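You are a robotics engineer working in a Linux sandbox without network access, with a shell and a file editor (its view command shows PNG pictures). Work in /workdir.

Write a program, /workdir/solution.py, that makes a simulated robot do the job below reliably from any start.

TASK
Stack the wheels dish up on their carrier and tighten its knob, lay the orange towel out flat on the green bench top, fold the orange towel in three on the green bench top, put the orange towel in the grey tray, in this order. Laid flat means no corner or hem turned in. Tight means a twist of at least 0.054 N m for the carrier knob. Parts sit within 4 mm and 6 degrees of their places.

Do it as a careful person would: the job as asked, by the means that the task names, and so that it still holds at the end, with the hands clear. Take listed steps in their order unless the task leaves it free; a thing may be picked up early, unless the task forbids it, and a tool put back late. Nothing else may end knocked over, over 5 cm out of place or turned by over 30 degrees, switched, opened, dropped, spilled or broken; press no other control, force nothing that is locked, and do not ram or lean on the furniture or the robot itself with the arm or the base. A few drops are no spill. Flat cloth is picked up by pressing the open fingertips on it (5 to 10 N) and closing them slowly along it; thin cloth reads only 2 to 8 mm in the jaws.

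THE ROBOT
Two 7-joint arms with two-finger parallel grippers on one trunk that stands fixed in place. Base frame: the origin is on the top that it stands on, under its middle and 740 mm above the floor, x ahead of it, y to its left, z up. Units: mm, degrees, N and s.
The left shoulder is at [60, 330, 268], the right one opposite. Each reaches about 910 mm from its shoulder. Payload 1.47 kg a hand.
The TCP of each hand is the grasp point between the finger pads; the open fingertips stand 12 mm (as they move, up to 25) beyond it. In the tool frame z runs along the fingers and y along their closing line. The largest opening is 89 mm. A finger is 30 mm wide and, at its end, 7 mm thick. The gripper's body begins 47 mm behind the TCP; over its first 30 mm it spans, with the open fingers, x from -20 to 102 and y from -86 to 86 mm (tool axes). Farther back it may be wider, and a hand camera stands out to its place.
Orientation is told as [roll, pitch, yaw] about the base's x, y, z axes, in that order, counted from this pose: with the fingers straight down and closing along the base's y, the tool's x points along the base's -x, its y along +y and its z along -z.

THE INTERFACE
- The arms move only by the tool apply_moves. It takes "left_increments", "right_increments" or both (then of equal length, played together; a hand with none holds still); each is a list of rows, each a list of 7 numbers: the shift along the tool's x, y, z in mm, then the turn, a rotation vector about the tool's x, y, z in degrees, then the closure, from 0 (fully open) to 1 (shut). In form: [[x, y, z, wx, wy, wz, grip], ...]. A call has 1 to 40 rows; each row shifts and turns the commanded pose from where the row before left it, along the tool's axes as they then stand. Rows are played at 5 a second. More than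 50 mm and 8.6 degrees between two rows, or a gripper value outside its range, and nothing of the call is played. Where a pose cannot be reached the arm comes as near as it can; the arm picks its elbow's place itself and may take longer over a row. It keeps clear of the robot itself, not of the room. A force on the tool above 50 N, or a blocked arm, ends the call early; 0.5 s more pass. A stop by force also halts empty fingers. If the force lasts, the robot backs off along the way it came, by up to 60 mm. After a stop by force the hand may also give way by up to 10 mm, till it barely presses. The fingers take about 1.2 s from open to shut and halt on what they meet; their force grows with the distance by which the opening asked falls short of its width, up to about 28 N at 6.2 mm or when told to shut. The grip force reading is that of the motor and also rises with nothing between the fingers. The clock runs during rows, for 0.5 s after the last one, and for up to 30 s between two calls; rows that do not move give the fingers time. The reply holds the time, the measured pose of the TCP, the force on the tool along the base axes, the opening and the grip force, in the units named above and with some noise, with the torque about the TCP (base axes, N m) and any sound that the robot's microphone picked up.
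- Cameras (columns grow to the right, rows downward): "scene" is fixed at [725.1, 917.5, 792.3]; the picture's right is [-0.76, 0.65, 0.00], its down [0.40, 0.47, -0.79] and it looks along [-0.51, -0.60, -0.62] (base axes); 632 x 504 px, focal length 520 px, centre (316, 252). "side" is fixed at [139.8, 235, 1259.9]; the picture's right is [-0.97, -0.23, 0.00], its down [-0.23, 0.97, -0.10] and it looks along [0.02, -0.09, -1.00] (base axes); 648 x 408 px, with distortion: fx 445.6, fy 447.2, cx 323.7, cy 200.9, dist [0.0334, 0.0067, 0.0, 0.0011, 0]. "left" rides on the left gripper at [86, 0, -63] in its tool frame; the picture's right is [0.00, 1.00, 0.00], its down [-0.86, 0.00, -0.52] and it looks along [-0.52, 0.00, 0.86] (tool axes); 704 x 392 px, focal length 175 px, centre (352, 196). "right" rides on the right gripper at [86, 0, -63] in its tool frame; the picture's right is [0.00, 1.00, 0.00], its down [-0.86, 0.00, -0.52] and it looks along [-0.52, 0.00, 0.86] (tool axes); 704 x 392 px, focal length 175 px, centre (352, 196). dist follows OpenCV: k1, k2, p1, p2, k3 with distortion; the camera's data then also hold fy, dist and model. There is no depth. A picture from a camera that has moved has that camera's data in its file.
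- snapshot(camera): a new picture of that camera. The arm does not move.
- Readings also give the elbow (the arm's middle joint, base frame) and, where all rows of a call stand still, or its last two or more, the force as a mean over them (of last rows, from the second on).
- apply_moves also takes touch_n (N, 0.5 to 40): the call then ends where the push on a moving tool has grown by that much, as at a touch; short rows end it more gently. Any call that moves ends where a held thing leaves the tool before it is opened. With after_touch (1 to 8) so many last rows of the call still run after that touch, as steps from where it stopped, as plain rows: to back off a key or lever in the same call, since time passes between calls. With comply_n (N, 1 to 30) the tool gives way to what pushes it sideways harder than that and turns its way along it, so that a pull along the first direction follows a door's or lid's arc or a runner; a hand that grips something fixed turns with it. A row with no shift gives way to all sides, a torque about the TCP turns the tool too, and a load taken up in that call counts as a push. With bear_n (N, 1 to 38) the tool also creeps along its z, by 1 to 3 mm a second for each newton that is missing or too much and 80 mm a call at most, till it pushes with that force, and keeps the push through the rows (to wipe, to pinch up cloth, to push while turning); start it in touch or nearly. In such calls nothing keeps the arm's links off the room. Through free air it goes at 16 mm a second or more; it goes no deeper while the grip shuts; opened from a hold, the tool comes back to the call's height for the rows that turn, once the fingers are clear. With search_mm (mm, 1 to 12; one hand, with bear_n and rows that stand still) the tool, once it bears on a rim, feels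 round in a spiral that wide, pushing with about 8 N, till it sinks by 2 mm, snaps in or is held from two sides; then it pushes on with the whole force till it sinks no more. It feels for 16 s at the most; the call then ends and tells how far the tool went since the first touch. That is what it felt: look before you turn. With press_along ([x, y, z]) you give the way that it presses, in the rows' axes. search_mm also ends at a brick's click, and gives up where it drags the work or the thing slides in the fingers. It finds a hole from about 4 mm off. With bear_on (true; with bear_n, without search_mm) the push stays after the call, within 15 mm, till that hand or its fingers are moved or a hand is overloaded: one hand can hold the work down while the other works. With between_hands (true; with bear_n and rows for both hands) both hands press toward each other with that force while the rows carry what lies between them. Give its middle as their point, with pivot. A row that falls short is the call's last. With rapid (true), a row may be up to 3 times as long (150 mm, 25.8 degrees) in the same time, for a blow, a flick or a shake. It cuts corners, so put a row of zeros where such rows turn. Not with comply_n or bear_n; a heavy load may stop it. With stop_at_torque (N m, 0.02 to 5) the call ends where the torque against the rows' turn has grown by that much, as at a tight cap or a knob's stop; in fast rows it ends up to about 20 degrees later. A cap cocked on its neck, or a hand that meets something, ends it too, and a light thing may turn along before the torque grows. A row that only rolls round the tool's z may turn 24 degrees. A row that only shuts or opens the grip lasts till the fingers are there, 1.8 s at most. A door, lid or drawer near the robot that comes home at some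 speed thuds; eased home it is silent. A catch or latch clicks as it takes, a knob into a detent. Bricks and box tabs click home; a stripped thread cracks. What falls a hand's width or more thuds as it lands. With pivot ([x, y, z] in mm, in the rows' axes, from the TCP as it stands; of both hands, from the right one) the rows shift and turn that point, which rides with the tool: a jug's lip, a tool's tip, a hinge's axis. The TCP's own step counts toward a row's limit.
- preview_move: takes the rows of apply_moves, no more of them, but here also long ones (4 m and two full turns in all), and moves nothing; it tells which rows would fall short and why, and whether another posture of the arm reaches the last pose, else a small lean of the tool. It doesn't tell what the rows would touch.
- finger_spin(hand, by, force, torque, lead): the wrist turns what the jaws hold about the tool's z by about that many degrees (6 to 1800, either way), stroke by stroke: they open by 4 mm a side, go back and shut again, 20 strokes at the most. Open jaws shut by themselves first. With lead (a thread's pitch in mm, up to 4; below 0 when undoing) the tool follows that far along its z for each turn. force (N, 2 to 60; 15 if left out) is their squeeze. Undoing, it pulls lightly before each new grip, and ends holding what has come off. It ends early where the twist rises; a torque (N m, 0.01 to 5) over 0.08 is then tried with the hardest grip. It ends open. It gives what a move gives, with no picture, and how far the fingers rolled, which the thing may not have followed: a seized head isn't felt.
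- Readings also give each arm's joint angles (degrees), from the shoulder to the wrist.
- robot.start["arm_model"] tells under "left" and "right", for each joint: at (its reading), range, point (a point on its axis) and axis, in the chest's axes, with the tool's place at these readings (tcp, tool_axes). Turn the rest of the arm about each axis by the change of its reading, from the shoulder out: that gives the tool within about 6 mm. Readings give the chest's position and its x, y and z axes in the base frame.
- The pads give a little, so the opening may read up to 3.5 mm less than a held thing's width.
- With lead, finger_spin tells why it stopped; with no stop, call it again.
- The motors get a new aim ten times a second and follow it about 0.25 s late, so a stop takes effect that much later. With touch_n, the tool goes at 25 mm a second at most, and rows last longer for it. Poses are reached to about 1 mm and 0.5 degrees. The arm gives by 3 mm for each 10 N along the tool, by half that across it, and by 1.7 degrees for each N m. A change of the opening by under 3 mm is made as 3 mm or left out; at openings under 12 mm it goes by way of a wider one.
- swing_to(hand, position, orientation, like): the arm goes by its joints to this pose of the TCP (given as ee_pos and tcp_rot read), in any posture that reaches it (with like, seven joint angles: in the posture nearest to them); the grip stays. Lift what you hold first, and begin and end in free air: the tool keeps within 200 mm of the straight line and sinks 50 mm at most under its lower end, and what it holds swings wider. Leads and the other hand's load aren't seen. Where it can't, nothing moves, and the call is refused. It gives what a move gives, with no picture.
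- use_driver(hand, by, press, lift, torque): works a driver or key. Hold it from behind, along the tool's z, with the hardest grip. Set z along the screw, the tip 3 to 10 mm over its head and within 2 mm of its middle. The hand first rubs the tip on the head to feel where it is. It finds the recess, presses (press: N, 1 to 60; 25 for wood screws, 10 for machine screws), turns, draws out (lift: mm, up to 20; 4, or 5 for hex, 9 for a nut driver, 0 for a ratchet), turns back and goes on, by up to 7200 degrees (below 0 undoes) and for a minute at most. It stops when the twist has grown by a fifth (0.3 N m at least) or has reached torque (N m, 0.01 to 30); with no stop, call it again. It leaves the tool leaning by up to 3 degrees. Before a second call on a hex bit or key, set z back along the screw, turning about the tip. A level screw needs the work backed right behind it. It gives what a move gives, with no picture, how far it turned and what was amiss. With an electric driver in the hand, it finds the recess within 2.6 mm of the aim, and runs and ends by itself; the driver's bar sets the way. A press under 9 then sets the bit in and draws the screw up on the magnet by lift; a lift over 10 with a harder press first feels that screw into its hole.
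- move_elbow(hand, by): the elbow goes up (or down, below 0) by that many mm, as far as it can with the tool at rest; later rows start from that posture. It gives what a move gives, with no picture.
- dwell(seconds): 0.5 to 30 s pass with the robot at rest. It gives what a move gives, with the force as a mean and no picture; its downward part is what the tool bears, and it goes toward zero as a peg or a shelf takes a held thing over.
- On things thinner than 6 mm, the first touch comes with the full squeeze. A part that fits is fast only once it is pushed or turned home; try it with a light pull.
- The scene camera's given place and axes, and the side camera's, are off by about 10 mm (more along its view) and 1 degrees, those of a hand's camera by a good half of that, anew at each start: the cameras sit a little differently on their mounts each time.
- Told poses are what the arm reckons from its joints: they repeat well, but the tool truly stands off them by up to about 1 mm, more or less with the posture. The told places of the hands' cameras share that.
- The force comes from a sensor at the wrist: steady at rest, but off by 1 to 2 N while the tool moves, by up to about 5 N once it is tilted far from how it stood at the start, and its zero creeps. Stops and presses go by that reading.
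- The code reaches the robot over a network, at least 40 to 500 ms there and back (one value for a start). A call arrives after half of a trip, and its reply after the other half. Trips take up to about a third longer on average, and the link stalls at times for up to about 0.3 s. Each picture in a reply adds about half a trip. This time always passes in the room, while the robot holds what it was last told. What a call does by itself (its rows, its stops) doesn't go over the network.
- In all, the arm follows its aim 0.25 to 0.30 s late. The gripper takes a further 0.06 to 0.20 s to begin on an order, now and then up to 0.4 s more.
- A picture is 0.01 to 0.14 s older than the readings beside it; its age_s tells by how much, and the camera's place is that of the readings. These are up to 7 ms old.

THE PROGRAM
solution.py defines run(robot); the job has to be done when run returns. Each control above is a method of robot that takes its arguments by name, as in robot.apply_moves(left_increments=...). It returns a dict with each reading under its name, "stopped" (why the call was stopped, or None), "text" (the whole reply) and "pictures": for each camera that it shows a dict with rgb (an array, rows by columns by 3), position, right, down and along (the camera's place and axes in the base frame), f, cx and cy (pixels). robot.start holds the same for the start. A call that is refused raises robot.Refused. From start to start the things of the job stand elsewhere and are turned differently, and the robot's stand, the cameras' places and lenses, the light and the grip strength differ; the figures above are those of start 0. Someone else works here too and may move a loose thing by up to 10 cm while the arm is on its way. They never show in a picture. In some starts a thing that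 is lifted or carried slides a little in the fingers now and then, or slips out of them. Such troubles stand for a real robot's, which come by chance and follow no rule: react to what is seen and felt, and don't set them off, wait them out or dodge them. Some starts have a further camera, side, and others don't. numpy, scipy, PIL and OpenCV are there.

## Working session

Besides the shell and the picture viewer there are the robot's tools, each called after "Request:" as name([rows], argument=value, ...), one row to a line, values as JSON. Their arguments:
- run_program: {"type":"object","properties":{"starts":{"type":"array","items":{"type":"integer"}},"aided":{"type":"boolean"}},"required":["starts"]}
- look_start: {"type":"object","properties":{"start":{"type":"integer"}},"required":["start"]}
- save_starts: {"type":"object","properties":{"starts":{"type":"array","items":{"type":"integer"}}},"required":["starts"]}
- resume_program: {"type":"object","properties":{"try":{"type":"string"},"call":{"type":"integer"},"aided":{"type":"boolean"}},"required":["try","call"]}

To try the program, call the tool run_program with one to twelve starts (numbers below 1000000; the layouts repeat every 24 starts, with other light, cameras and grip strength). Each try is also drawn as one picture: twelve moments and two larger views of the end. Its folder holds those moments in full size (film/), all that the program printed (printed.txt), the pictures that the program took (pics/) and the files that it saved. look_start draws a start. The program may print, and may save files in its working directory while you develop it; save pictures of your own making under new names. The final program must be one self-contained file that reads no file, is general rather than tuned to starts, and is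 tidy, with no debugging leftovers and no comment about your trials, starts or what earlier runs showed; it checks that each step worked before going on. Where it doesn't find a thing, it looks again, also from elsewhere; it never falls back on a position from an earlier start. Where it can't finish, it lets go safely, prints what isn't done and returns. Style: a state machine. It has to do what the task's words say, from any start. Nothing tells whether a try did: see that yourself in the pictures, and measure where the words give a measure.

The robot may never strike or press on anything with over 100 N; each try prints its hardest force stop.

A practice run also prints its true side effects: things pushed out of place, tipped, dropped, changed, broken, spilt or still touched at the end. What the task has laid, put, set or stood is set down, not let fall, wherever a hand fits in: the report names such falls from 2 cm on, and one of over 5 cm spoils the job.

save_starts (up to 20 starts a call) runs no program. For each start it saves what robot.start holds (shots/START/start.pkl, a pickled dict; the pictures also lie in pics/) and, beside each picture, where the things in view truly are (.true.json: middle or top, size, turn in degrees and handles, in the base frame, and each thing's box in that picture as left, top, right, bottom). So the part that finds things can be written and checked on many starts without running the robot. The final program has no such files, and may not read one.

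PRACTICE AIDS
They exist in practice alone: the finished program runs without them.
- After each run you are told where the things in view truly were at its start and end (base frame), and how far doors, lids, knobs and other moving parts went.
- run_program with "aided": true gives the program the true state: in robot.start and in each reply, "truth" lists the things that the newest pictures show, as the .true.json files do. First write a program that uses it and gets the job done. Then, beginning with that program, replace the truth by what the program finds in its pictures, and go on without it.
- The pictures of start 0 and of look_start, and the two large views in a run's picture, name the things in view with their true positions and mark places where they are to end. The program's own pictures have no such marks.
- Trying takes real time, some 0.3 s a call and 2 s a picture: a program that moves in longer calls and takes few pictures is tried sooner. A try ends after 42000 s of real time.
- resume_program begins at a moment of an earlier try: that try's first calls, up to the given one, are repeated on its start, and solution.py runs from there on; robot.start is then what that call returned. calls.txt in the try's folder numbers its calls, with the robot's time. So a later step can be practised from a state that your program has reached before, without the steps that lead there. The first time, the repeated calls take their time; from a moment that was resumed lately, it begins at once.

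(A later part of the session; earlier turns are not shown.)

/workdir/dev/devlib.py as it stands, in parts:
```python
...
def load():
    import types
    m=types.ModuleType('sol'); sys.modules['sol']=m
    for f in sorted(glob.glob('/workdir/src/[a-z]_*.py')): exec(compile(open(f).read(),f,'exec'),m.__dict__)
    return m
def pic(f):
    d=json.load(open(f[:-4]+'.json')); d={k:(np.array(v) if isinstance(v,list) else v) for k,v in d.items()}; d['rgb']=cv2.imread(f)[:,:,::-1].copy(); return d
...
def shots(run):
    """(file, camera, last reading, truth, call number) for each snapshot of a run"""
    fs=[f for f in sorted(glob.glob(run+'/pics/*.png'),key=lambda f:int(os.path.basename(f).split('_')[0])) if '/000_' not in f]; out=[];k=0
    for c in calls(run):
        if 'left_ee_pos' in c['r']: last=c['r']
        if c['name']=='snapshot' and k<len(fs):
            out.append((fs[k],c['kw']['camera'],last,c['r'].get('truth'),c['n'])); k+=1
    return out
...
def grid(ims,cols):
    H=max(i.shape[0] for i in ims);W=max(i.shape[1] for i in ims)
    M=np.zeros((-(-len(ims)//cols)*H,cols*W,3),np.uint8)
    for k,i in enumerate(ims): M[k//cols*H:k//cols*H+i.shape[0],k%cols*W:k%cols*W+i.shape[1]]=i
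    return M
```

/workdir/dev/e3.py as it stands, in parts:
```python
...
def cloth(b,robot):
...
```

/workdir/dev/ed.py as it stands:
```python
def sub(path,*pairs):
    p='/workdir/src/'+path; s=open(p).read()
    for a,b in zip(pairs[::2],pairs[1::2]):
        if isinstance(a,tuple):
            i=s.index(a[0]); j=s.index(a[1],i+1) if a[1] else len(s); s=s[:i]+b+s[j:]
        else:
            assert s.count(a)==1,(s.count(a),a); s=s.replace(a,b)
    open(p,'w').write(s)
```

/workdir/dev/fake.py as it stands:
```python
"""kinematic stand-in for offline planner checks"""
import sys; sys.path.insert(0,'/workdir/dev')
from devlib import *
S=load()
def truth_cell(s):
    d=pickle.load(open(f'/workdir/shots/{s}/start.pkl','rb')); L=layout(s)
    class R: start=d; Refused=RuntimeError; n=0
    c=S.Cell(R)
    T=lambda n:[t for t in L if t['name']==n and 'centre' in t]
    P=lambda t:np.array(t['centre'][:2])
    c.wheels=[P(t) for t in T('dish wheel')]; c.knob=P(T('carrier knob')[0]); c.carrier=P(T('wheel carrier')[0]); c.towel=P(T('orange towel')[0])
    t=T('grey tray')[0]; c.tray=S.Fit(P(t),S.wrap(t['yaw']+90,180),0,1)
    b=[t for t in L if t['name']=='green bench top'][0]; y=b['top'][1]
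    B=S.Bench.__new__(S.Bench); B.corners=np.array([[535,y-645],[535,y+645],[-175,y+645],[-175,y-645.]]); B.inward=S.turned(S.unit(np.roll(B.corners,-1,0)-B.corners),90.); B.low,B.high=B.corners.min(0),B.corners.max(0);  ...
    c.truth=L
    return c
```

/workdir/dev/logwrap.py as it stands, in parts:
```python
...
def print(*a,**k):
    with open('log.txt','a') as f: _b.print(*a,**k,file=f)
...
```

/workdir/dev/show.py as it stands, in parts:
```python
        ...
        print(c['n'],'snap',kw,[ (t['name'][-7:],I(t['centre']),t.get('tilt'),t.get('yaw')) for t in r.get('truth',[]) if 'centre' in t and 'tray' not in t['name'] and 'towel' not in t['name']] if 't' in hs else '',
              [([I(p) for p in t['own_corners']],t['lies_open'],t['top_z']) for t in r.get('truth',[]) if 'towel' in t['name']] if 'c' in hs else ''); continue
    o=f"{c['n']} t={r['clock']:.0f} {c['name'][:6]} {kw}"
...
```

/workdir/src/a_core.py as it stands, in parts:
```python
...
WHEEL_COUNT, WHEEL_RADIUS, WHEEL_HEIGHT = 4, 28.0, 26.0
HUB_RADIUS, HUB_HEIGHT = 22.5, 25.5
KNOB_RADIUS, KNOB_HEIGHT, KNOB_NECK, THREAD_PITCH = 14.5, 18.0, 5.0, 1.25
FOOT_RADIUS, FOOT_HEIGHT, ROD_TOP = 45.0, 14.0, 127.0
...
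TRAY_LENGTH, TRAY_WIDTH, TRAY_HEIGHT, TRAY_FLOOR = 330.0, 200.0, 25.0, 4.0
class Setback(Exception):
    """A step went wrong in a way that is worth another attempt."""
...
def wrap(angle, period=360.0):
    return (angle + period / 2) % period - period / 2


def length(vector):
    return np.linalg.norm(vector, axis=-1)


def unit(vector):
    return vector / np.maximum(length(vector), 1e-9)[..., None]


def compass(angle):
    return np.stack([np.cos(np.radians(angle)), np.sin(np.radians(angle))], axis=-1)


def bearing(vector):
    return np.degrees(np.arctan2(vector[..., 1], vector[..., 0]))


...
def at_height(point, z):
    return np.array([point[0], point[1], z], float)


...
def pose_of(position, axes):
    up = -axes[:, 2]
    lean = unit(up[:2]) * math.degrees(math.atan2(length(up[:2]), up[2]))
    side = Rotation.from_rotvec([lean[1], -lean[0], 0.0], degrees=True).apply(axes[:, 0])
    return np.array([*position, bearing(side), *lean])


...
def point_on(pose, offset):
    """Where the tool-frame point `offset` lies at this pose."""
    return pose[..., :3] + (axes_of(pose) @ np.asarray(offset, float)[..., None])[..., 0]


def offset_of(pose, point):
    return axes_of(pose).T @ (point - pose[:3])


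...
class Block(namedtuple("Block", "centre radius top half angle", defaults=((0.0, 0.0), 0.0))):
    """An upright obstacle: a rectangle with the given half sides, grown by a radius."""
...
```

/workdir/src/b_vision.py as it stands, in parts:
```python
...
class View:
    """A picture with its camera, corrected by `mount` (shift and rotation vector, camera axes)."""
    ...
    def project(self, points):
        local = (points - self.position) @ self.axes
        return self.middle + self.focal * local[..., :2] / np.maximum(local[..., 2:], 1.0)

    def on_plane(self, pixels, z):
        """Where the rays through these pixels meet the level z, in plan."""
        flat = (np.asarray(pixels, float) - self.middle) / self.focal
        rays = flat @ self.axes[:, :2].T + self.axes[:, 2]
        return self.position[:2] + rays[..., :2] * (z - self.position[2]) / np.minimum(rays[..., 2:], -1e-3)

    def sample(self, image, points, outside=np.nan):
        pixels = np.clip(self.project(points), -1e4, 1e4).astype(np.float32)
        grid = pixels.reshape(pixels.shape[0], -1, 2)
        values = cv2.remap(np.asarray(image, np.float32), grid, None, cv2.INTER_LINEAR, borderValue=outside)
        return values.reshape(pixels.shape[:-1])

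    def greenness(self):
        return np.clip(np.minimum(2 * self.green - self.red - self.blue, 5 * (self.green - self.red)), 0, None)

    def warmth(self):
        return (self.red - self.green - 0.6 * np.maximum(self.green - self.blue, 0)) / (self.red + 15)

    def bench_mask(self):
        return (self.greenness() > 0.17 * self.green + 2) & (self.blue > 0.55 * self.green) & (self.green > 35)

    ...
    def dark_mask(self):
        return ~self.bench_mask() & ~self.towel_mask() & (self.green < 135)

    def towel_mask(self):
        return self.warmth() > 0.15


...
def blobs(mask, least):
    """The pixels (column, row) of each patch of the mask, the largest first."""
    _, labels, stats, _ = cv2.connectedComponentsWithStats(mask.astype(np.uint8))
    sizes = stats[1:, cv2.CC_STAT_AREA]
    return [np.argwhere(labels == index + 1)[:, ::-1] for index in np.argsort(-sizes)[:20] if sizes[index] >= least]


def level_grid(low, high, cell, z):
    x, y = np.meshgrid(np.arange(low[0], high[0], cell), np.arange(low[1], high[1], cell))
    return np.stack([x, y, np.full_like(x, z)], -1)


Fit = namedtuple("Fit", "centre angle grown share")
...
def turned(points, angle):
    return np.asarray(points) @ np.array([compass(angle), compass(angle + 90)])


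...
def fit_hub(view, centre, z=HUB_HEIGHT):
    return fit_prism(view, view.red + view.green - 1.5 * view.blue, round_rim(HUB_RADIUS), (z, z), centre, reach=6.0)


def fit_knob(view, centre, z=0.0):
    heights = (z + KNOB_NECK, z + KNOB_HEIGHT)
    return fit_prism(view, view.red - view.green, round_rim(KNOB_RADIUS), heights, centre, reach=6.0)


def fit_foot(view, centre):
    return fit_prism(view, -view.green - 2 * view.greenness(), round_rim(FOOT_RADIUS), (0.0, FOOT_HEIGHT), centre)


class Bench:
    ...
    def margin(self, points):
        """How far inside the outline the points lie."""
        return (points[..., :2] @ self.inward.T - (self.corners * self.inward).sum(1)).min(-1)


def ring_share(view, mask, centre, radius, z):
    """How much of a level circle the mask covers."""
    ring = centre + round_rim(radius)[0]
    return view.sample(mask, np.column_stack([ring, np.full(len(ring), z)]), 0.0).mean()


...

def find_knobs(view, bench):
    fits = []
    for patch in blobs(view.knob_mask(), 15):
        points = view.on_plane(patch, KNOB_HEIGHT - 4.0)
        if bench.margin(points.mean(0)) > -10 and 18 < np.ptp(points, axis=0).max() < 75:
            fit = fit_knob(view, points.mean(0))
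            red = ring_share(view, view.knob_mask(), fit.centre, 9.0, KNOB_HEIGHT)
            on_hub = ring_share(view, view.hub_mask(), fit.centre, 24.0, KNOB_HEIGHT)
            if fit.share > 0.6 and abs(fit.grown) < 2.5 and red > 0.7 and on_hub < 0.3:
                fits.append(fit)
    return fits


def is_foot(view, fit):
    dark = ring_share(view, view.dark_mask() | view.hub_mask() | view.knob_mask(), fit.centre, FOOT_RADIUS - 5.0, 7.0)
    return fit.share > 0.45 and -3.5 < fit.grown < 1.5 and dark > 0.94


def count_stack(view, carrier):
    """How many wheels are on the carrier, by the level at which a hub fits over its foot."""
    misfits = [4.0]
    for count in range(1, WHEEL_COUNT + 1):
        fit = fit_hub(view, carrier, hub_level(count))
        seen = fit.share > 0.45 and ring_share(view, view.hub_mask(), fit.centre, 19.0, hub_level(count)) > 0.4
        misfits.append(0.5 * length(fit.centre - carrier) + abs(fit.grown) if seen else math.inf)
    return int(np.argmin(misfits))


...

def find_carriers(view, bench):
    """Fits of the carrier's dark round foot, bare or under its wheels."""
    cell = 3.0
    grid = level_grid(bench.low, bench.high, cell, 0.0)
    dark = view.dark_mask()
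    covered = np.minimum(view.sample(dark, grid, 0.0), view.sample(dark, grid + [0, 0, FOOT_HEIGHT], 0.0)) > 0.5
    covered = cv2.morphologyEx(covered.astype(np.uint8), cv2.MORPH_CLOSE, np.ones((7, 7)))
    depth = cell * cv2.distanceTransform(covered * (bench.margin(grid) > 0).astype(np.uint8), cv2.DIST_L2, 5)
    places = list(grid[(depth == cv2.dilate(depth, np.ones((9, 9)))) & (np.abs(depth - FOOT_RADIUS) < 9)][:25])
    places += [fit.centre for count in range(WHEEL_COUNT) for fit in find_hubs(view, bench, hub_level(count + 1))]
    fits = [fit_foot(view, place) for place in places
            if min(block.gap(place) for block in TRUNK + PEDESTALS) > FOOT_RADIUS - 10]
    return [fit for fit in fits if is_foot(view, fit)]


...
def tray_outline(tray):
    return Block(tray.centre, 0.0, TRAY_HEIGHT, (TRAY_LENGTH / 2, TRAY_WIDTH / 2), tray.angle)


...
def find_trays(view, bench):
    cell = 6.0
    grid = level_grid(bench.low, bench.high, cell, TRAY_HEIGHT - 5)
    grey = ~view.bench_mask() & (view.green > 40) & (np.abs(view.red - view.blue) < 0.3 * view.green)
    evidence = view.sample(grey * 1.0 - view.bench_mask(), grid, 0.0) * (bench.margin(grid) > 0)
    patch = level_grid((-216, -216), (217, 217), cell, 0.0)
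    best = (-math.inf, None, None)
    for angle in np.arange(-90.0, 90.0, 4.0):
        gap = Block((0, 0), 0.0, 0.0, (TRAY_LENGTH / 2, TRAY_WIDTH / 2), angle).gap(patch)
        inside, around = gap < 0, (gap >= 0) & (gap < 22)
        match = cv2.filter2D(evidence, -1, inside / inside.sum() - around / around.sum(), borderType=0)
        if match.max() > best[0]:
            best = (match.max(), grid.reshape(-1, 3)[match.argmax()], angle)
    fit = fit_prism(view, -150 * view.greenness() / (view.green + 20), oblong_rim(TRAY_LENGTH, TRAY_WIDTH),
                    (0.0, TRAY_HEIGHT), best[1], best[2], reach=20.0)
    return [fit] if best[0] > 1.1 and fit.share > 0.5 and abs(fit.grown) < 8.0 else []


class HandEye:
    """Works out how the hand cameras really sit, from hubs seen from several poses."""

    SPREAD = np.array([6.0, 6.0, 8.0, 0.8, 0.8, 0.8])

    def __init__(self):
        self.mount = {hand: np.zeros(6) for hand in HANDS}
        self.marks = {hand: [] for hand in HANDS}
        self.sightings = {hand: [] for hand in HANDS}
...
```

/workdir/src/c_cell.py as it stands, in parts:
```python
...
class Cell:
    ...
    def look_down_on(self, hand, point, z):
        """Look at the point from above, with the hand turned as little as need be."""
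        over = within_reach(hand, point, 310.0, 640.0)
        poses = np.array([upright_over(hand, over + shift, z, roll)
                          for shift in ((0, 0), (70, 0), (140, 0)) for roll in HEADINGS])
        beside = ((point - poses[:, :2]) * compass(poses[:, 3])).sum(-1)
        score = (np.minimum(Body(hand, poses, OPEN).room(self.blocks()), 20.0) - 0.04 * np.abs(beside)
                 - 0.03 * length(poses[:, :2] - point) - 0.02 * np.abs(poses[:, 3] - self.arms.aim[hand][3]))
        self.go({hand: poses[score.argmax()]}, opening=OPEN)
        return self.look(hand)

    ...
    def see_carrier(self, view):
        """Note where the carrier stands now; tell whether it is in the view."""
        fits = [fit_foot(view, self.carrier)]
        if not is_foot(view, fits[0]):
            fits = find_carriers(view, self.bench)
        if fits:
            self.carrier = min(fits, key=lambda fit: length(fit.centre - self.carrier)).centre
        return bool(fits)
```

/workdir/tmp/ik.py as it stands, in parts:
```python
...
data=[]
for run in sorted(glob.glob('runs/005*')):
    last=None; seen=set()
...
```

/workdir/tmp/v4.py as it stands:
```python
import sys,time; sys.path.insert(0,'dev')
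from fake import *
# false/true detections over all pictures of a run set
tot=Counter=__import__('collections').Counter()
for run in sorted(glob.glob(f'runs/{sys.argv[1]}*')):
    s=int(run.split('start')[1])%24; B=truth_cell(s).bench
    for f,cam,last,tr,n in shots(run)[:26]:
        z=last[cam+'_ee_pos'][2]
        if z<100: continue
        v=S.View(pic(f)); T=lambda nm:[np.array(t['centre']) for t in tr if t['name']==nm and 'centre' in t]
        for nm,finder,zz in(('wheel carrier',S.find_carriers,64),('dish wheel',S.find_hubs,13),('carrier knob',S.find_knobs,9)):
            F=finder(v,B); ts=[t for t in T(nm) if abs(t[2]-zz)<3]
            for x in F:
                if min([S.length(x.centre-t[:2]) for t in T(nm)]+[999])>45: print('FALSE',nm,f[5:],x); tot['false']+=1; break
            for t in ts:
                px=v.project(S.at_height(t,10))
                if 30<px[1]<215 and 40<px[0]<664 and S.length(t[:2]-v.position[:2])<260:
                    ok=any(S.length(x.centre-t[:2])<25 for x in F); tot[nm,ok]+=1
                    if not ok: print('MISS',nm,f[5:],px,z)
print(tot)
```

```bash
cd /workdir && cat > tmp/v5.py <<'EOF'
import sys,time; sys.path.insert(0,'dev')
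from fake import *
ims=[]
for s,f in((0,'002_left'),(0,'020_left'),(14,'012_right'),(16,'022_right'),(18,'002_left'),(18,'012_right'),(19,'006_left'),(19,'012_right'),(3,'010_right'),(8,'030_left')):
    c=truth_cell(s); v=S.View(pic(f'runs/005_start{s}/pics/{f}.png')); fit=S.fit_foot(v,c.carrier); fit=S.fit_foot(v,fit.centre)
    print(s,f,fit.centre-c.carrier,'%.1f %.2f'%(fit.grown,fit.share),S.ring_share(v,v.dark_mask(),fit.centre,40.,7.))
    x,y=v.project(S.at_height(fit.centre,7)).astype(int); y=max(y,50)
    a=v.picture['rgb'][y-50:y+50,x-50:x+50,::-1]; m=np.dstack([v.dark_mask(),v.bench_mask(),v.towel_mask()]).astype(np.uint8)[y-50:y+50,x-50:x+50]*255
    ims.append(cv2.resize(np.vstack([a,m]),None,fx=1.5,fy=1.5))
cv2.imwrite('tmp/a.png',grid(ims,10))
for s,f,p in((10,'022_left',(348,-385)),(3,'022_left',(443,-289)),(8,'041_left',(526,533)),(1,'035_left',(197,-797))):
    v=S.View(pic(f'runs/005_start{s}/pics/{f}.png')); print(v.project(S.at_height(p,0)),v.position)
EOF
python3 tmp/v5.py
```

```text
0 002_left [ 3.5 -3.9] -1.6 0.98 0.89784074
0 020_left [ 3.8 -3.7] -2.0 0.98 0.880306
14 012_right [-5.9  5.5] -0.5 0.63 0.6482639
16 022_right [-5.1 -5.7] -2.5 0.98 0.8173069
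18 002_left [-1.6 -1.4] -2.8 0.99 0.80157334
18 012_right [-7.8  1.3] -1.1 0.69 0.7274957
19 006_left [-4.6  3.2] 0.1 0.98 0.92894965
19 012_right [3.5 2.2] -0.8 0.68 0.7222222
3 010_right [-0.5  1.8] -1.3 0.98 0.9611111
8 030_left [ 3. -5.] -0.1 0.71 0.76373696
[448.3 310.4] [341.3 151.3 227.3]
[457.3 292.4] [362.8 169.9 228.4]
[372.4 226.8] [317.6 179.9 206.1]
[327.6 357.6] [328.6 536.  382.1]
```

View /workdir/tmp/a.png

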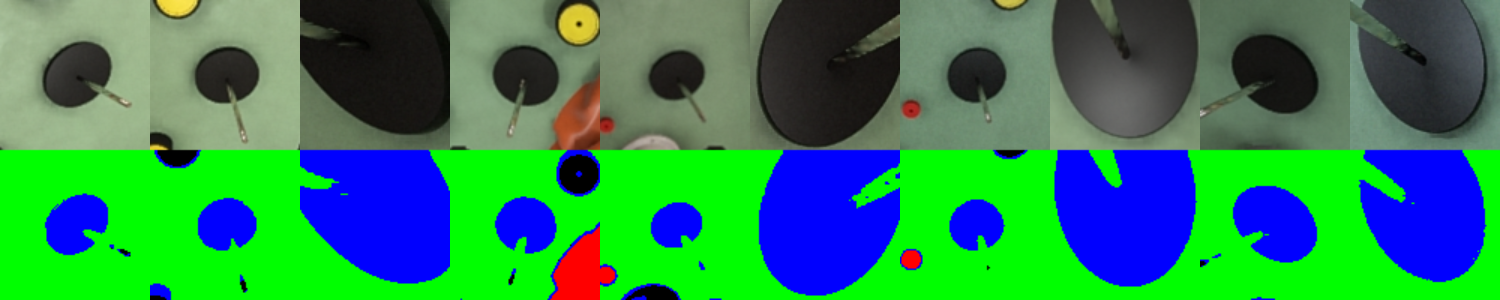

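```bash
cd /workdir && python3 - <<'EOF'
import sys; sys.path.insert(0,'dev')
from ed import sub
sub('b_vision.py',
("def is_foot(","def count_stack"),'''def is_foot(view, fit, least_share):
    green = ring_share(view, view.bench_mask(), fit.centre, FOOT_RADIUS - 9.0, FOOT_HEIGHT / 2)
    return fit.share > least_share and -3.5 < fit.grown < 1.5 and green < 0.17 and view.shows(at_height(fit.centre, 0.0))


''',
"return [fit for fit in fits if is_foot(view, fit)]","return [fit for fit in fits if is_foot(view, fit, 0.57)]",
"    def greenness(self):",'''    def shows(self, points):
        """Whether the points lie within the picture and clear of the hand's own fingers."""
        column, row = np.moveaxis(self.project(points), -1, 0)
        aside, below = np.abs(column - self.middle[0]) / self.focal[0], (row - self.middle[1]) / self.focal[1]
        inside = (np.minimum(column, row) > 2) & (column < self.red.shape[1] - 3) & (row < self.red.shape[0] - 3)
        return inside & ((below < 0.24) | (aside > 0.45 + below))

    def greenness(self):''',
"class HandEye:",'''Corner = namedtuple("Corner", "point inward angle arms merit index")
Oblong = namedtuple("Oblong", "centre angle length width")


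def oblong_corners(oblong, inset=0.0):
    """Far left, far right, near left and near right corner, looking along the oblong's angle."""
    half = np.array([oblong.length, oblong.width]) / 2 - inset
    return oblong.centre + turned(np.array([(1, 1), (1, -1), (-1, 1), (-1, -1)]) * half, oblong.angle)


class Outline:
    """The towel's outline in plan, counterclockwise, as one view shows it."""

    STEP = 2.0

    def __init__(self, view, near, z=2.0):
        grid = level_grid(near - 330.0, near + 330.0, 1.0, z)
        mask = (view.sample(view.warmth(), grid, -1.0) > 0.12).astype(np.uint8)
        loops = cv2.findContours(mask, cv2.RETR_EXTERNAL, cv2.CHAIN_APPROX_NONE)[0]
        loop = max(loops, key=cv2.contourArea, default=None)
        if loop is None or cv2.contourArea(loop) < 6000.0:
            raise Setback("the towel is not where it was")
        closed = np.concatenate([loop[:, 0], loop[:1, 0]]) + grid[0, 0, :2]
        run = np.concatenate([[0.0], np.cumsum(length(np.diff(closed, axis=0)))])
        points = np.stack([np.interp(np.arange(0.0, run[-1], self.STEP), run, axis) for axis in closed.T], -1)
        self.points = (np.roll(points, 1, 0) + 2 * points + np.roll(points, -1, 0)) / 4
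        self.area = cv2.contourArea(loop)
        self.is_whole = view.shows(np.column_stack([points, np.full(len(points), z)])).all()
        centre, sides, angle = cv2.minAreaRect(self.points.astype(np.float32))
        self.box = Oblong(np.array(centre), wrap(angle + 90.0 * (sides[1] > sides[0]), 180.0), max(sides), min(sides))

    def depth(self, point):
        """How far inside the outline the point lies."""
        return cv2.pointPolygonTest(self.points.astype(np.float32), tuple(map(float, point[:2])), True)

    def corners(self):
        """The tips of the outline; their merit is near 1 where they look like a corner of the cloth."""
        points = self.points
        turn = wrap(bearing(np.roll(points, -9, 0) - points) - bearing(points - np.roll(points, 9, 0)))
        peaks = (turn > 32.0) & (turn == np.max([np.roll(turn, by) for by in range(-8, 9)], axis=0))
        corners = []
        for index in np.flatnonzero(peaks):
            sides = [points[(index + way * np.arange(2, 46)) % len(points)] for way in (1, -1)]
            arms = [unit(side[10] - side[1]) for side in sides]
            straight = [self.straight_run(side) for side in sides]
            angle = (bearing(arms[1]) - bearing(arms[0])) % 360.0
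            merit = math.exp(-((angle - 88.0) / 26.0) ** 2) * (0.3 + 0.4 * min(straight) + 0.3 * max(straight))
            corners.append(Corner(points[index], compass(bearing(arms[0]) + angle / 2), angle, arms, merit, index))
        return corners

    @staticmethod
    def straight_run(side):
        """The part of a stretch of outline that runs straight from its start."""
        for end in range(4, len(side)):
            if np.abs((side[:end] - side[0]) @ turned(unit(side[end] - side[0]), 90.0)).max() > 2.5:
                return end / len(side)
        return 1.0


class HandEye:''')
sub('c_cell.py',"if not is_foot(view, fits[0]):","if not is_foot(view, fits[0], 0.45):","20.0) - 0.04 * np.abs(beside)","20.0) - 0.07 * np.abs(beside)")
EOF
python3 tmp/v4.py 005 | cut -c1-200 | tail -12
cat > tmp/tw.py <<'EOF'
import sys; sys.path.insert(0,'dev')
from devlib import *
S=load(); ims=[]; keep={}
for run in sorted(glob.glob('runs/005*')):
    best=None
    for f,cam,last,tr,n in shots(run):
        t=[x for x in tr if x['name']=='orange towel']
        if not t: continue
        v=S.View(pic(f)) if (n<22 or abs(last[cam+'_ee_pos'][2]-230)<3) else None
        if v is None: continue
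        t=t[0]; px=v.project(np.array(t['corners']+t['own_corners'])); 
        if px[:,1].min()<3 or px[:,1].max()>235: continue
        d=np.linalg.norm(v.position-t['centre'])+np.linalg.norm(v.position[:2]-t['centre'][:2])
        if best is None or d<best[0]: best=(d,v,t,f)
    _,v,t,f=best; c=np.array(t['centre'][:2]); keep[int(run.split('start')[1])]=f
    g=S.level_grid(c-190,c+190,1.0,3.0); im=np.dstack([v.sample(v.picture['rgb'][...,k],g,0) for k in (2,1,0)]).astype(np.uint8)
    im=np.ascontiguousarray(im.transpose(1,0,2)[::-1,::-1]); P=lambda p:(int(190-(p[1]-c[1])),int(190-(p[0]-c[0])))
    O=S.Outline(v,c)
    for k in O.corners(): cv2.line(im,P(k.point),P(k.point+18*k.inward),(255,255,255)); cv2.putText(im,'%d/%.1f'%(k.angle,k.merit),P(k.point),0,.35,(0,0,0))
    cv2.putText(im,run[-7:]+str(O.is_whole),(4,14),0,.5,(255,255,255)); ims.append(im)
cv2.imwrite('tmp/a.png',grid(ims,4)); json.dump(keep,open('tmp/towelviews.json','w'))
EOF
python3 tmp/tw.py
```

```text
MISS wheel carrier 005_start14/pics/012_right.png [163.4  42.5] 165.2
MISS wheel carrier 005_start16/pics/022_right.png [320.4 187.2] 251.6
MISS wheel carrier 005_start18/pics/002_left.png [411.3 186.4] 320.1
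MISS wheel carrier 005_start18/pics/012_right.png [427.9  54.5] 165.0
MISS wheel carrier 005_start18/pics/058_left.png [318.9 196.9] 319.8
FALSE dish wheel 005_start18/pics/059_right.png Fit(centre=array([463.6, 436.4]), angle=np.float64(4.6533894595304457e-11), grown=np.float64(2.2574525151642932), share=np.float64(1.0))
MISS wheel carrier 005_start18/pics/067_right.png [432.7  38.1] 163.8
MISS dish wheel 005_start18/pics/067_right.png [475.3 202.1] 163.8
MISS dish wheel 005_start18/pics/072_right.png [237.6 212.3] 163.8
MISS wheel carrier 005_start19/pics/012_right.png [324.7  34. ] 165.6
MISS wheel carrier 005_start3/pics/010_right.png [235.9 147.6] 250.3
Counter({('dish wheel', True): 323, ('wheel carrier', True): 113, ('carrier knob', True): 62, ('wheel carrier', False): 9, ('dish wheel', False): 2, 'false': 1})
```

View /workdir/tmp/a.png

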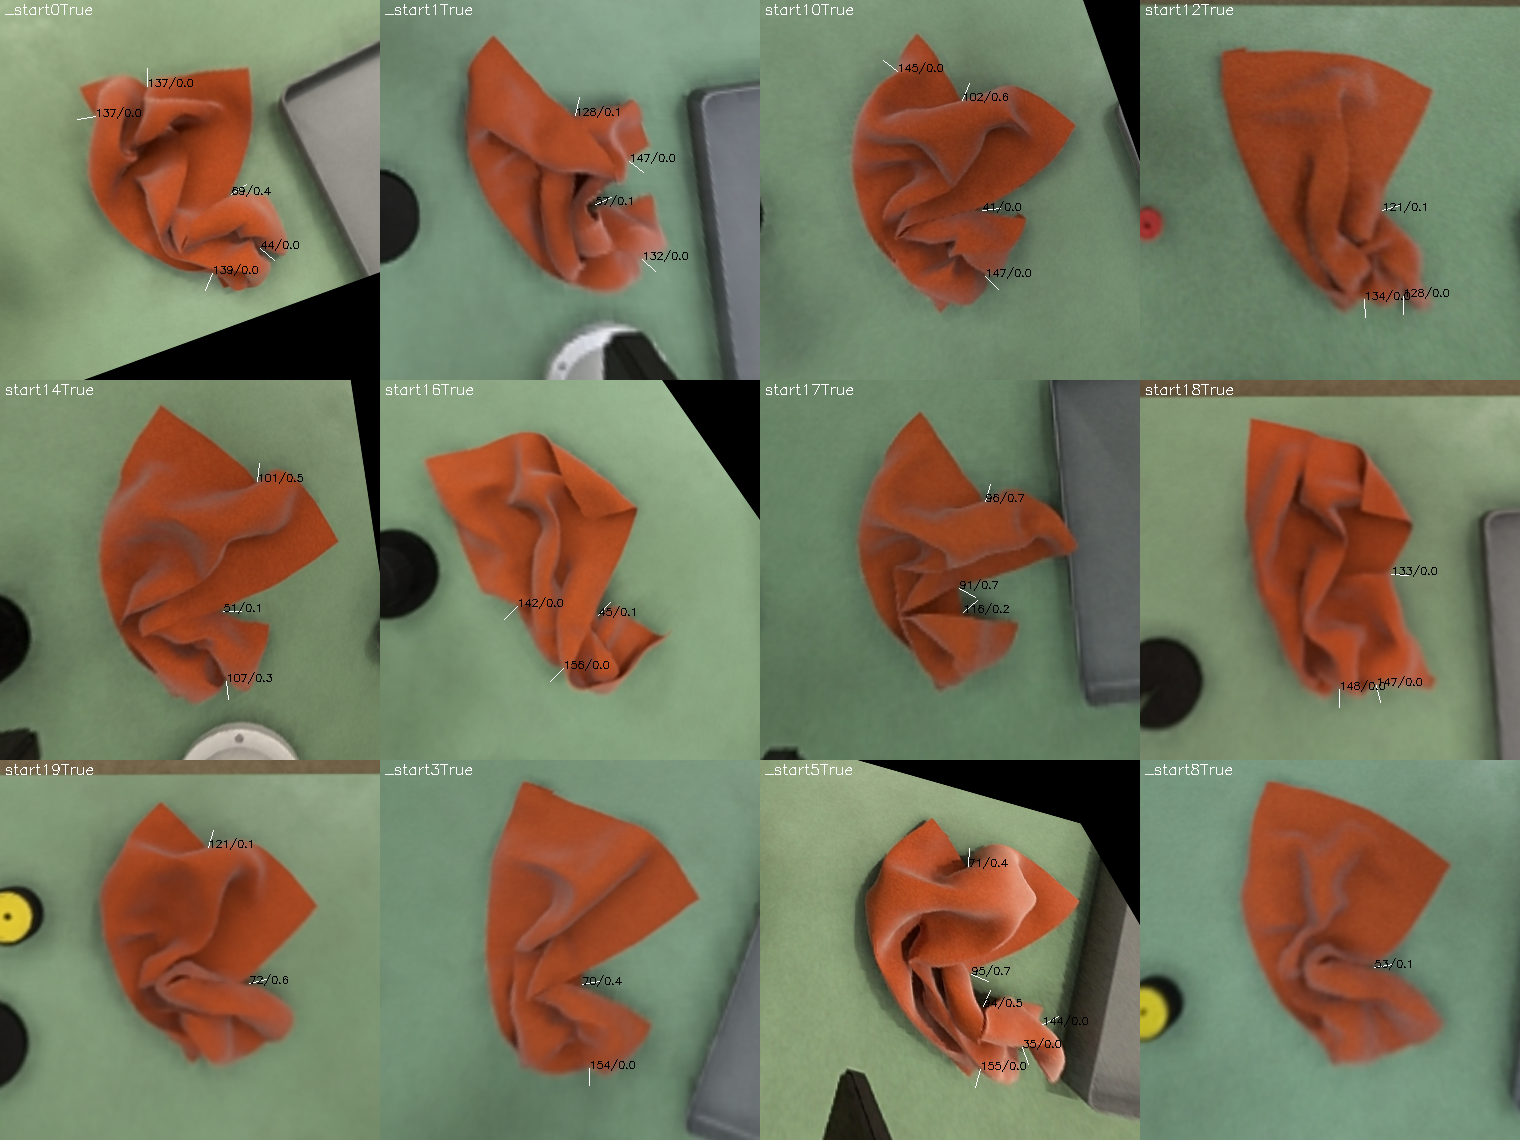

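```bash
cd /workdir && python3 - <<'EOF'
import sys; sys.path.insert(0,'dev')
from ed import sub
sub('b_vision.py',
"closed = np.concatenate([loop[:, 0], loop[:1, 0]]) + grid[0, 0, :2]","closed = np.concatenate([loop[:1, 0], loop[::-1, 0]]) + grid[0, 0, :2]",
("    dark = view.dark_mask()\n","    places += [fit.centre"),'''    dark = view.dark_mask()
    covered = np.minimum(view.sample(dark, grid, 0.0), view.sample(dark, grid + [0, 0, FOOT_HEIGHT], 0.0))
    match = shape_match(covered * (bench.margin(grid) > 0), Block((0, 0), FOOT_RADIUS - 2.0, 0.0), cell)
    places = list(grid[(match == cv2.dilate(match, np.ones((15, 15)))) & (match > 0.55) & view.shows(grid)][:12])
''',
"def find_carriers(",'''def shape_match(evidence, shape, cell):
    """At each cell of a plan, the mean evidence within the shape less that just around it."""
    reach = cell * math.ceil((length(np.array(shape.half)) + shape.radius + 22.0) / cell)
    gap = shape.gap(level_grid((-reach, -reach), (reach + 1, reach + 1), cell, 0.0))
    inside, around = gap < 0, (gap >= 0) & (gap < 22.0)
    return cv2.filter2D(evidence, -1, inside / inside.sum() - around / around.sum(), borderType=cv2.BORDER_CONSTANT)


def find_carriers(''',
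"    patch = level_grid((-216, -216), (217, 217), cell, 0.0)\n","",
("        gap = Block((0, 0), 0.0, 0.0, (TRAY_LENGTH","        if match.max() > best[0]"),"        match = shape_match(evidence, tray_outline(Fit((0, 0), angle, 0.0, 0.0)), cell)\n",
"def find_knobs(",'''def held_hub(view, middle):
    """Where the hub of a level wheel is, near this point, going by how large it looks; or None."""
    z = middle[2] + HUB_HEIGHT - WHEEL_HEIGHT / 2
    sight = view.project(at_height(middle, z))
    fits = [fit_hub(view, view.on_plane(sight + (0.0, rows), z), z) for rows in (0.0, -4.0, -8.0, -12.0, 4.0)]
    return true_to_size(view, max(fits, key=lambda fit: fit.share + 0.03 * fit.grown), z, HUB_RADIUS)


def held_knob(view, middle):
    fit = fit_knob(view, middle, middle[2] - KNOB_HEIGHT / 2)
    return true_to_size(view, fit, middle[2], KNOB_RADIUS)


def true_to_size(view, fit, z, radius):
    if fit.share < 0.6:
        return None
    return view.position + (at_height(fit.centre, z) - view.position) * radius / (radius + fit.grown)


def find_knobs(''')
EOF
python3 tmp/v4.py 005 | cut -c1-200 | tail -12
cat > tmp/v6.py <<'EOF'
import sys,time; sys.path.insert(0,'dev')
from fake import *
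from scipy.spatial.transform import Rotation
for run in sorted(glob.glob('runs/005*')):
    ref=None; o=[]
    for f,cam,last,tr,n in shots(run):
        w=last[cam+'_gripper_width']
        if last[cam+'_finger_force']<10 or n>230: continue
        part=S.WHEEL if w>45 else S.KNOB
        pose=S.pose_of(last[cam+'_ee_pos'],Rotation.from_euler('xyz',last[cam+'_tcp_rot'],degrees=True).as_matrix()*[-1,1,-1]); m=S.point_on(pose,part.offset)
        p=(S.held_hub if w>45 else S.held_knob)(S.View(pic(f)),m)
        t=min((np.array(t['centre']) for t in tr if 'centre' in t and ('wheel' in t['name'] or 'knob' in t['name'])),key=lambda c:S.length(c-m))
        if p is None: o.append(f'None@{n}'); continue
        if pose[2]<45: ref=(S.offset_of(pose,p),S.offset_of(pose,t))
        else:
            d=S.offset_of(pose,p)-ref[0]; dt=S.offset_of(pose,t)-ref[1]
            o.append(part.name[0]+('%.1f'%S.length(d) if S.length(d)<1.5 and S.length(dt)<1.8 else f'{d}/{dt}@{n}'))
    print(run[-7:],' '.join(o))
EOF
python3 tmp/v6.py; python3 tmp/tw.py; python3 -c "
import cv2; im=cv2.imread('tmp/a.png'); cv2.imwrite('tmp/a.png',cv2.resize(im,None,fx=.85,fy=.85,interpolation=cv2.INTER_AREA))"
```

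```text
FALSE dish wheel 005_start18/pics/059_right.png Fit(centre=array([463.6, 436.4]), angle=np.float64(4.6533894595304457e-11), grown=np.float64(2.2574525151642932), share=np.float64(1.0))
MISS dish wheel 005_start18/pics/067_right.png [475.3 202.1] 163.8
MISS dish wheel 005_start18/pics/072_right.png [237.6 212.3] 163.8
Counter({('dish wheel', True): 323, ('wheel carrier', True): 122, ('carrier knob', True): 62, ('dish wheel', False): 2, 'false': 1})
_start0 w[-1.1 -0.1  1. ]/[-1.7  0.2  0.9]@37 w0.9 w[ 0.4  0.  -0.4]/[-0.  -2.4 -0.1]@75 w0.8 k[-1.4  0.2  1.3]/[-1.3 -2.2  0.1]@111
_start1 w0.4
start10 w[13.8  0.3 -4.8]/[5.7 0.7 1.4]@33 w[ 4.3 -0.2 -3. ]/[ 0.5 -0.3  0.2]@48 w[ 16.2  -0.3 -10.1]/[ 3.5 -0.2  1.7]@67 w0.7 w0.1 w1.0 k[-1.8 -0.2  1. ]/[-0.6 -0.   0.2]@135
start12 w[ 1.3  0.2 -1.7]/[ 0.2  0.2 -1.1]@35 w0.3 w1.3 w0.8 w0.1 w1.0 w[ 1.3 -0.4 -0.8]/[0.5 0.2 0. ]@157 w[ 1.4 -0.  -0.9]/[-0.2  0.2 -0.4]@172 w1.5 w0.8 w0.5
start14 w1.3 w[ 1.2  0.  -0.4]/[ 1.2 -1.4  0.3]@37 w0.2 w0.4 w0.6 k1.3
start16 w0.8 w0.5 w0.2 w0.5 w0.3 w0.5 k[-1.6  0.1  1.3]/[ 0.9 -0.   0.1]@181
start17 w0.8 w0.1 w0.7 w[ 2.7  0.2 -1.5]/[ 0.6 -0.3  0.1]@90
start18 w0.8 w1.4 w0.5
start19 None@31 None@34 None@50 None@53 None@64 None@67 None@82 None@85 w0.9
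_start3 w[-3.5 -0.6  2.1]/[ 0.6  0.7 -0.4]@35 w[ 1.6 -1.2 -0.9]/[ 0.1 -0.2 -0.5]@61 w0.3 w0.3 w[ 1.7  0.9 -0.6]/[0.2 0.2 0.2]@102 w[ 1.3  0.6 -0.6]/[ 0.6 -0.3 -0.8]@116 w1.4 w[-2.5  0.5  1. ]/[ 0.4 -0.2  0.2]@144 w1.0 w1.0 w1.4 w0.5
_start5 w0.2 w0.9 w0.4 w0.2 w0.7 None@119
_start8 w[-1.1 -0.3  0.9]/[-2.3 -0.4  0.2]@33 w0.2 w[ 4.2 -1.  -4.7]/[-0.9 -0.1  0.5]@68 w[ 1.1  0.1 -0.6]/[-2.4 -0.6  1. ]@82 None@97 w1.1 w[-0.2  0.1  0.3]/[-2.1 -0.5  0.3]@123 None@135 w0.7 None@148 w[-4.5  0.5  5.4]/[-1.6 -0.4  0.2]@151 w[ 1.2  0.5 -1. ]/[-2.3  0.6  0.5]@166 w[ 7.6  0.2 -2.8]/[1.4 0.4 1.1]@181 w[ 8.1 -0.2 -3. ]/[ 1.5 -0.3  1.1]@194 w[-0.5 -0.4  0.5]/[-1.8 -0.5  1.2]@209 w[ 0.4 -0.1 -0.2]/[-2.  -0.3  0.9]@224
```

View /workdir/tmp/a.png

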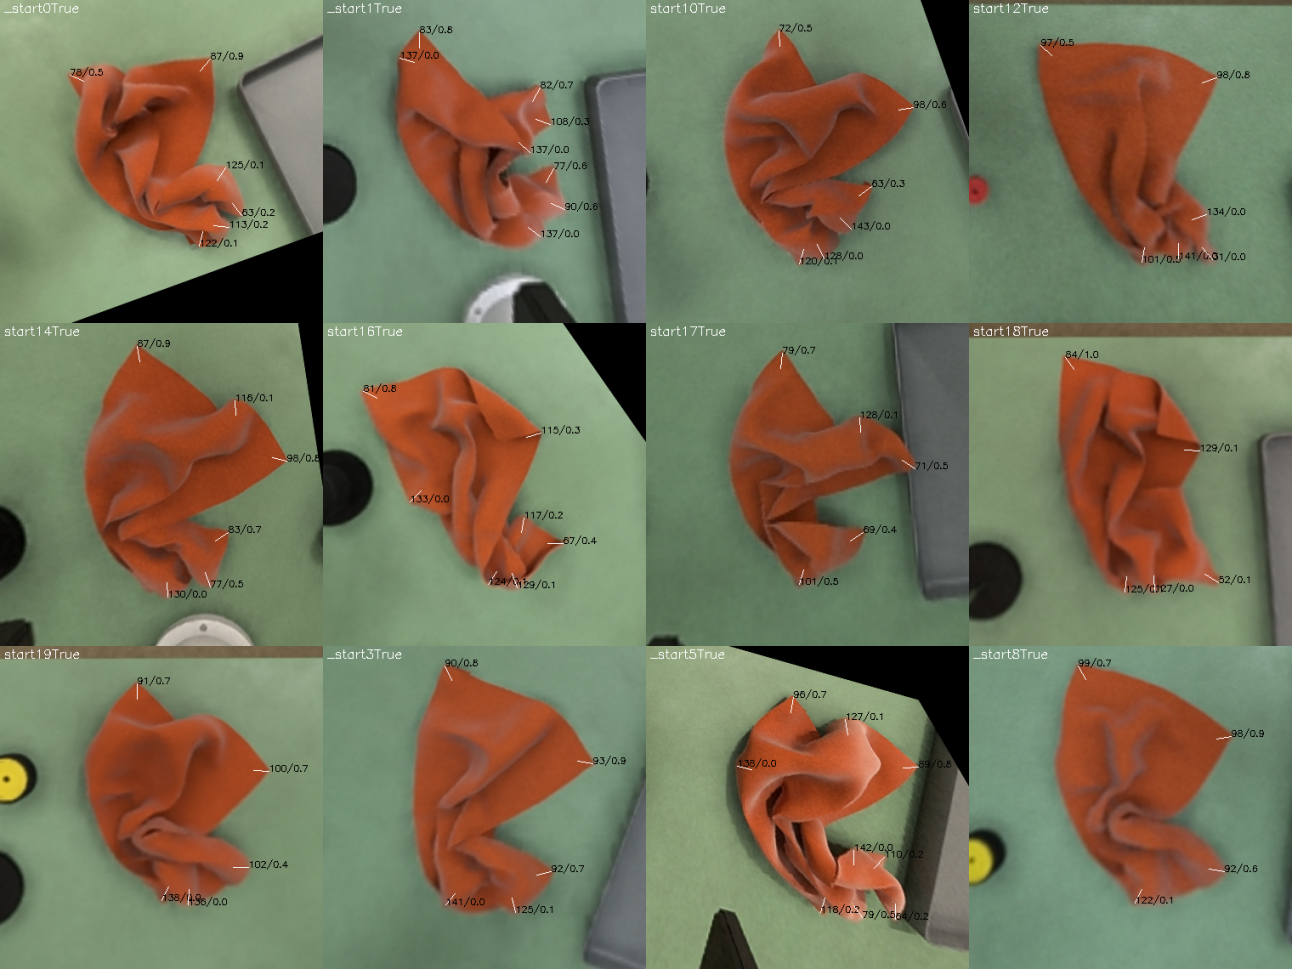

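```bash
cd /workdir && python3 - <<'EOF'
import sys; sys.path.insert(0,'dev')
from ed import sub
sub('b_vision.py',("def held_hub(","def find_knobs("),'''def patch_middle(mask, near):
    """The pixel in the middle of the mask's patch around the given pixel; NaN where there is none."""
    whole = cv2.morphologyEx(mask.astype(np.uint8), cv2.MORPH_OPEN, np.ones((2, 2)))
    moments = [cv2.moments(cv2.convexHull(patch.astype(np.float32))) for patch in blobs(whole, 150)]
    middles = [np.array([m["m10"], m["m01"]]) / m["m00"] for m in moments if m["m00"] > 0]
    return next((middle for middle in middles if length(middle - near) < 25.0), np.full(2, np.nan))


''')
EOF
cat > tmp/v6.py <<'EOF'
import sys,time; sys.path.insert(0,'dev')
from fake import *
from scipy.spatial.transform import Rotation
for run in sorted(glob.glob(f'runs/{sys.argv[1]}*')):
    ref=None; o=[]
    for f,cam,last,tr,n in shots(run):
        w=last[cam+'_gripper_width']
        if last[cam+'_finger_force']<10 or w<20: continue
        part=S.WHEEL if w>45 else S.KNOB
        pose=S.pose_of(last[cam+'_ee_pos'],Rotation.from_euler('xyz',last[cam+'_tcp_rot'],degrees=True).as_matrix()*[-1,1,-1]); m=S.point_on(pose,np.add(part.offset,(0,0,-10)))
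        v=S.View(pic(f)); p=S.patch_middle(part.mask(v),v.project(m))
        if pose[2]<45: ref=p
        else: o.append(part.name[0]+'%.1f'%S.length(p-ref))
    print(run[-7:],' '.join(o))
EOF
python3 tmp/v6.py 005
```

```text
_start0 w0.6 w1.0 w0.6 w0.6 k0.6
_start1 w0.1
start10 w9.4 w0.2 w5.6 w0.2 w0.2 w0.4 k0.5
start12 w1.1 w0.2 w0.4 w1.4 w0.6 w0.5 w0.7 w0.7 w0.6 w0.5 w0.3 w0.3 w0.5 w0.7 w0.6 w0.7 w0.6 w0.5 w0.6 w0.6 w0.6 w0.3 w0.3
start14 w0.6 w0.8 w0.1 w0.6 w0.7 k1.2
start16 w1.0 w0.6 w0.4 w2.2 w2.4 w0.1 k0.9
start17 w0.5 w0.3 w0.5 w0.2
start18 w0.2 w0.7 w1.0
start19 wnan wnan wnan w0.5 w0.1
_start3 w0.2 w0.2 w0.4 w0.3 w0.3 w0.2 w0.4 w0.4 w0.4 w0.1 w0.3 w0.3 w0.6 w0.7 w0.7 w0.4 w0.3 w0.2 w1.0 w0.6
_start5 w0.7 w4.2 w3.2 w6.9 w0.2
_start8 w0.6 w0.5 w0.2 w0.5 w0.2 w0.2 w0.2 w0.5 w0.2 w0.4 w5.1 w4.4 w0.1 w0.2 w0.3 w0.3 w0.4 w0.2 w0.2 wnan w0.0 w0.5
```

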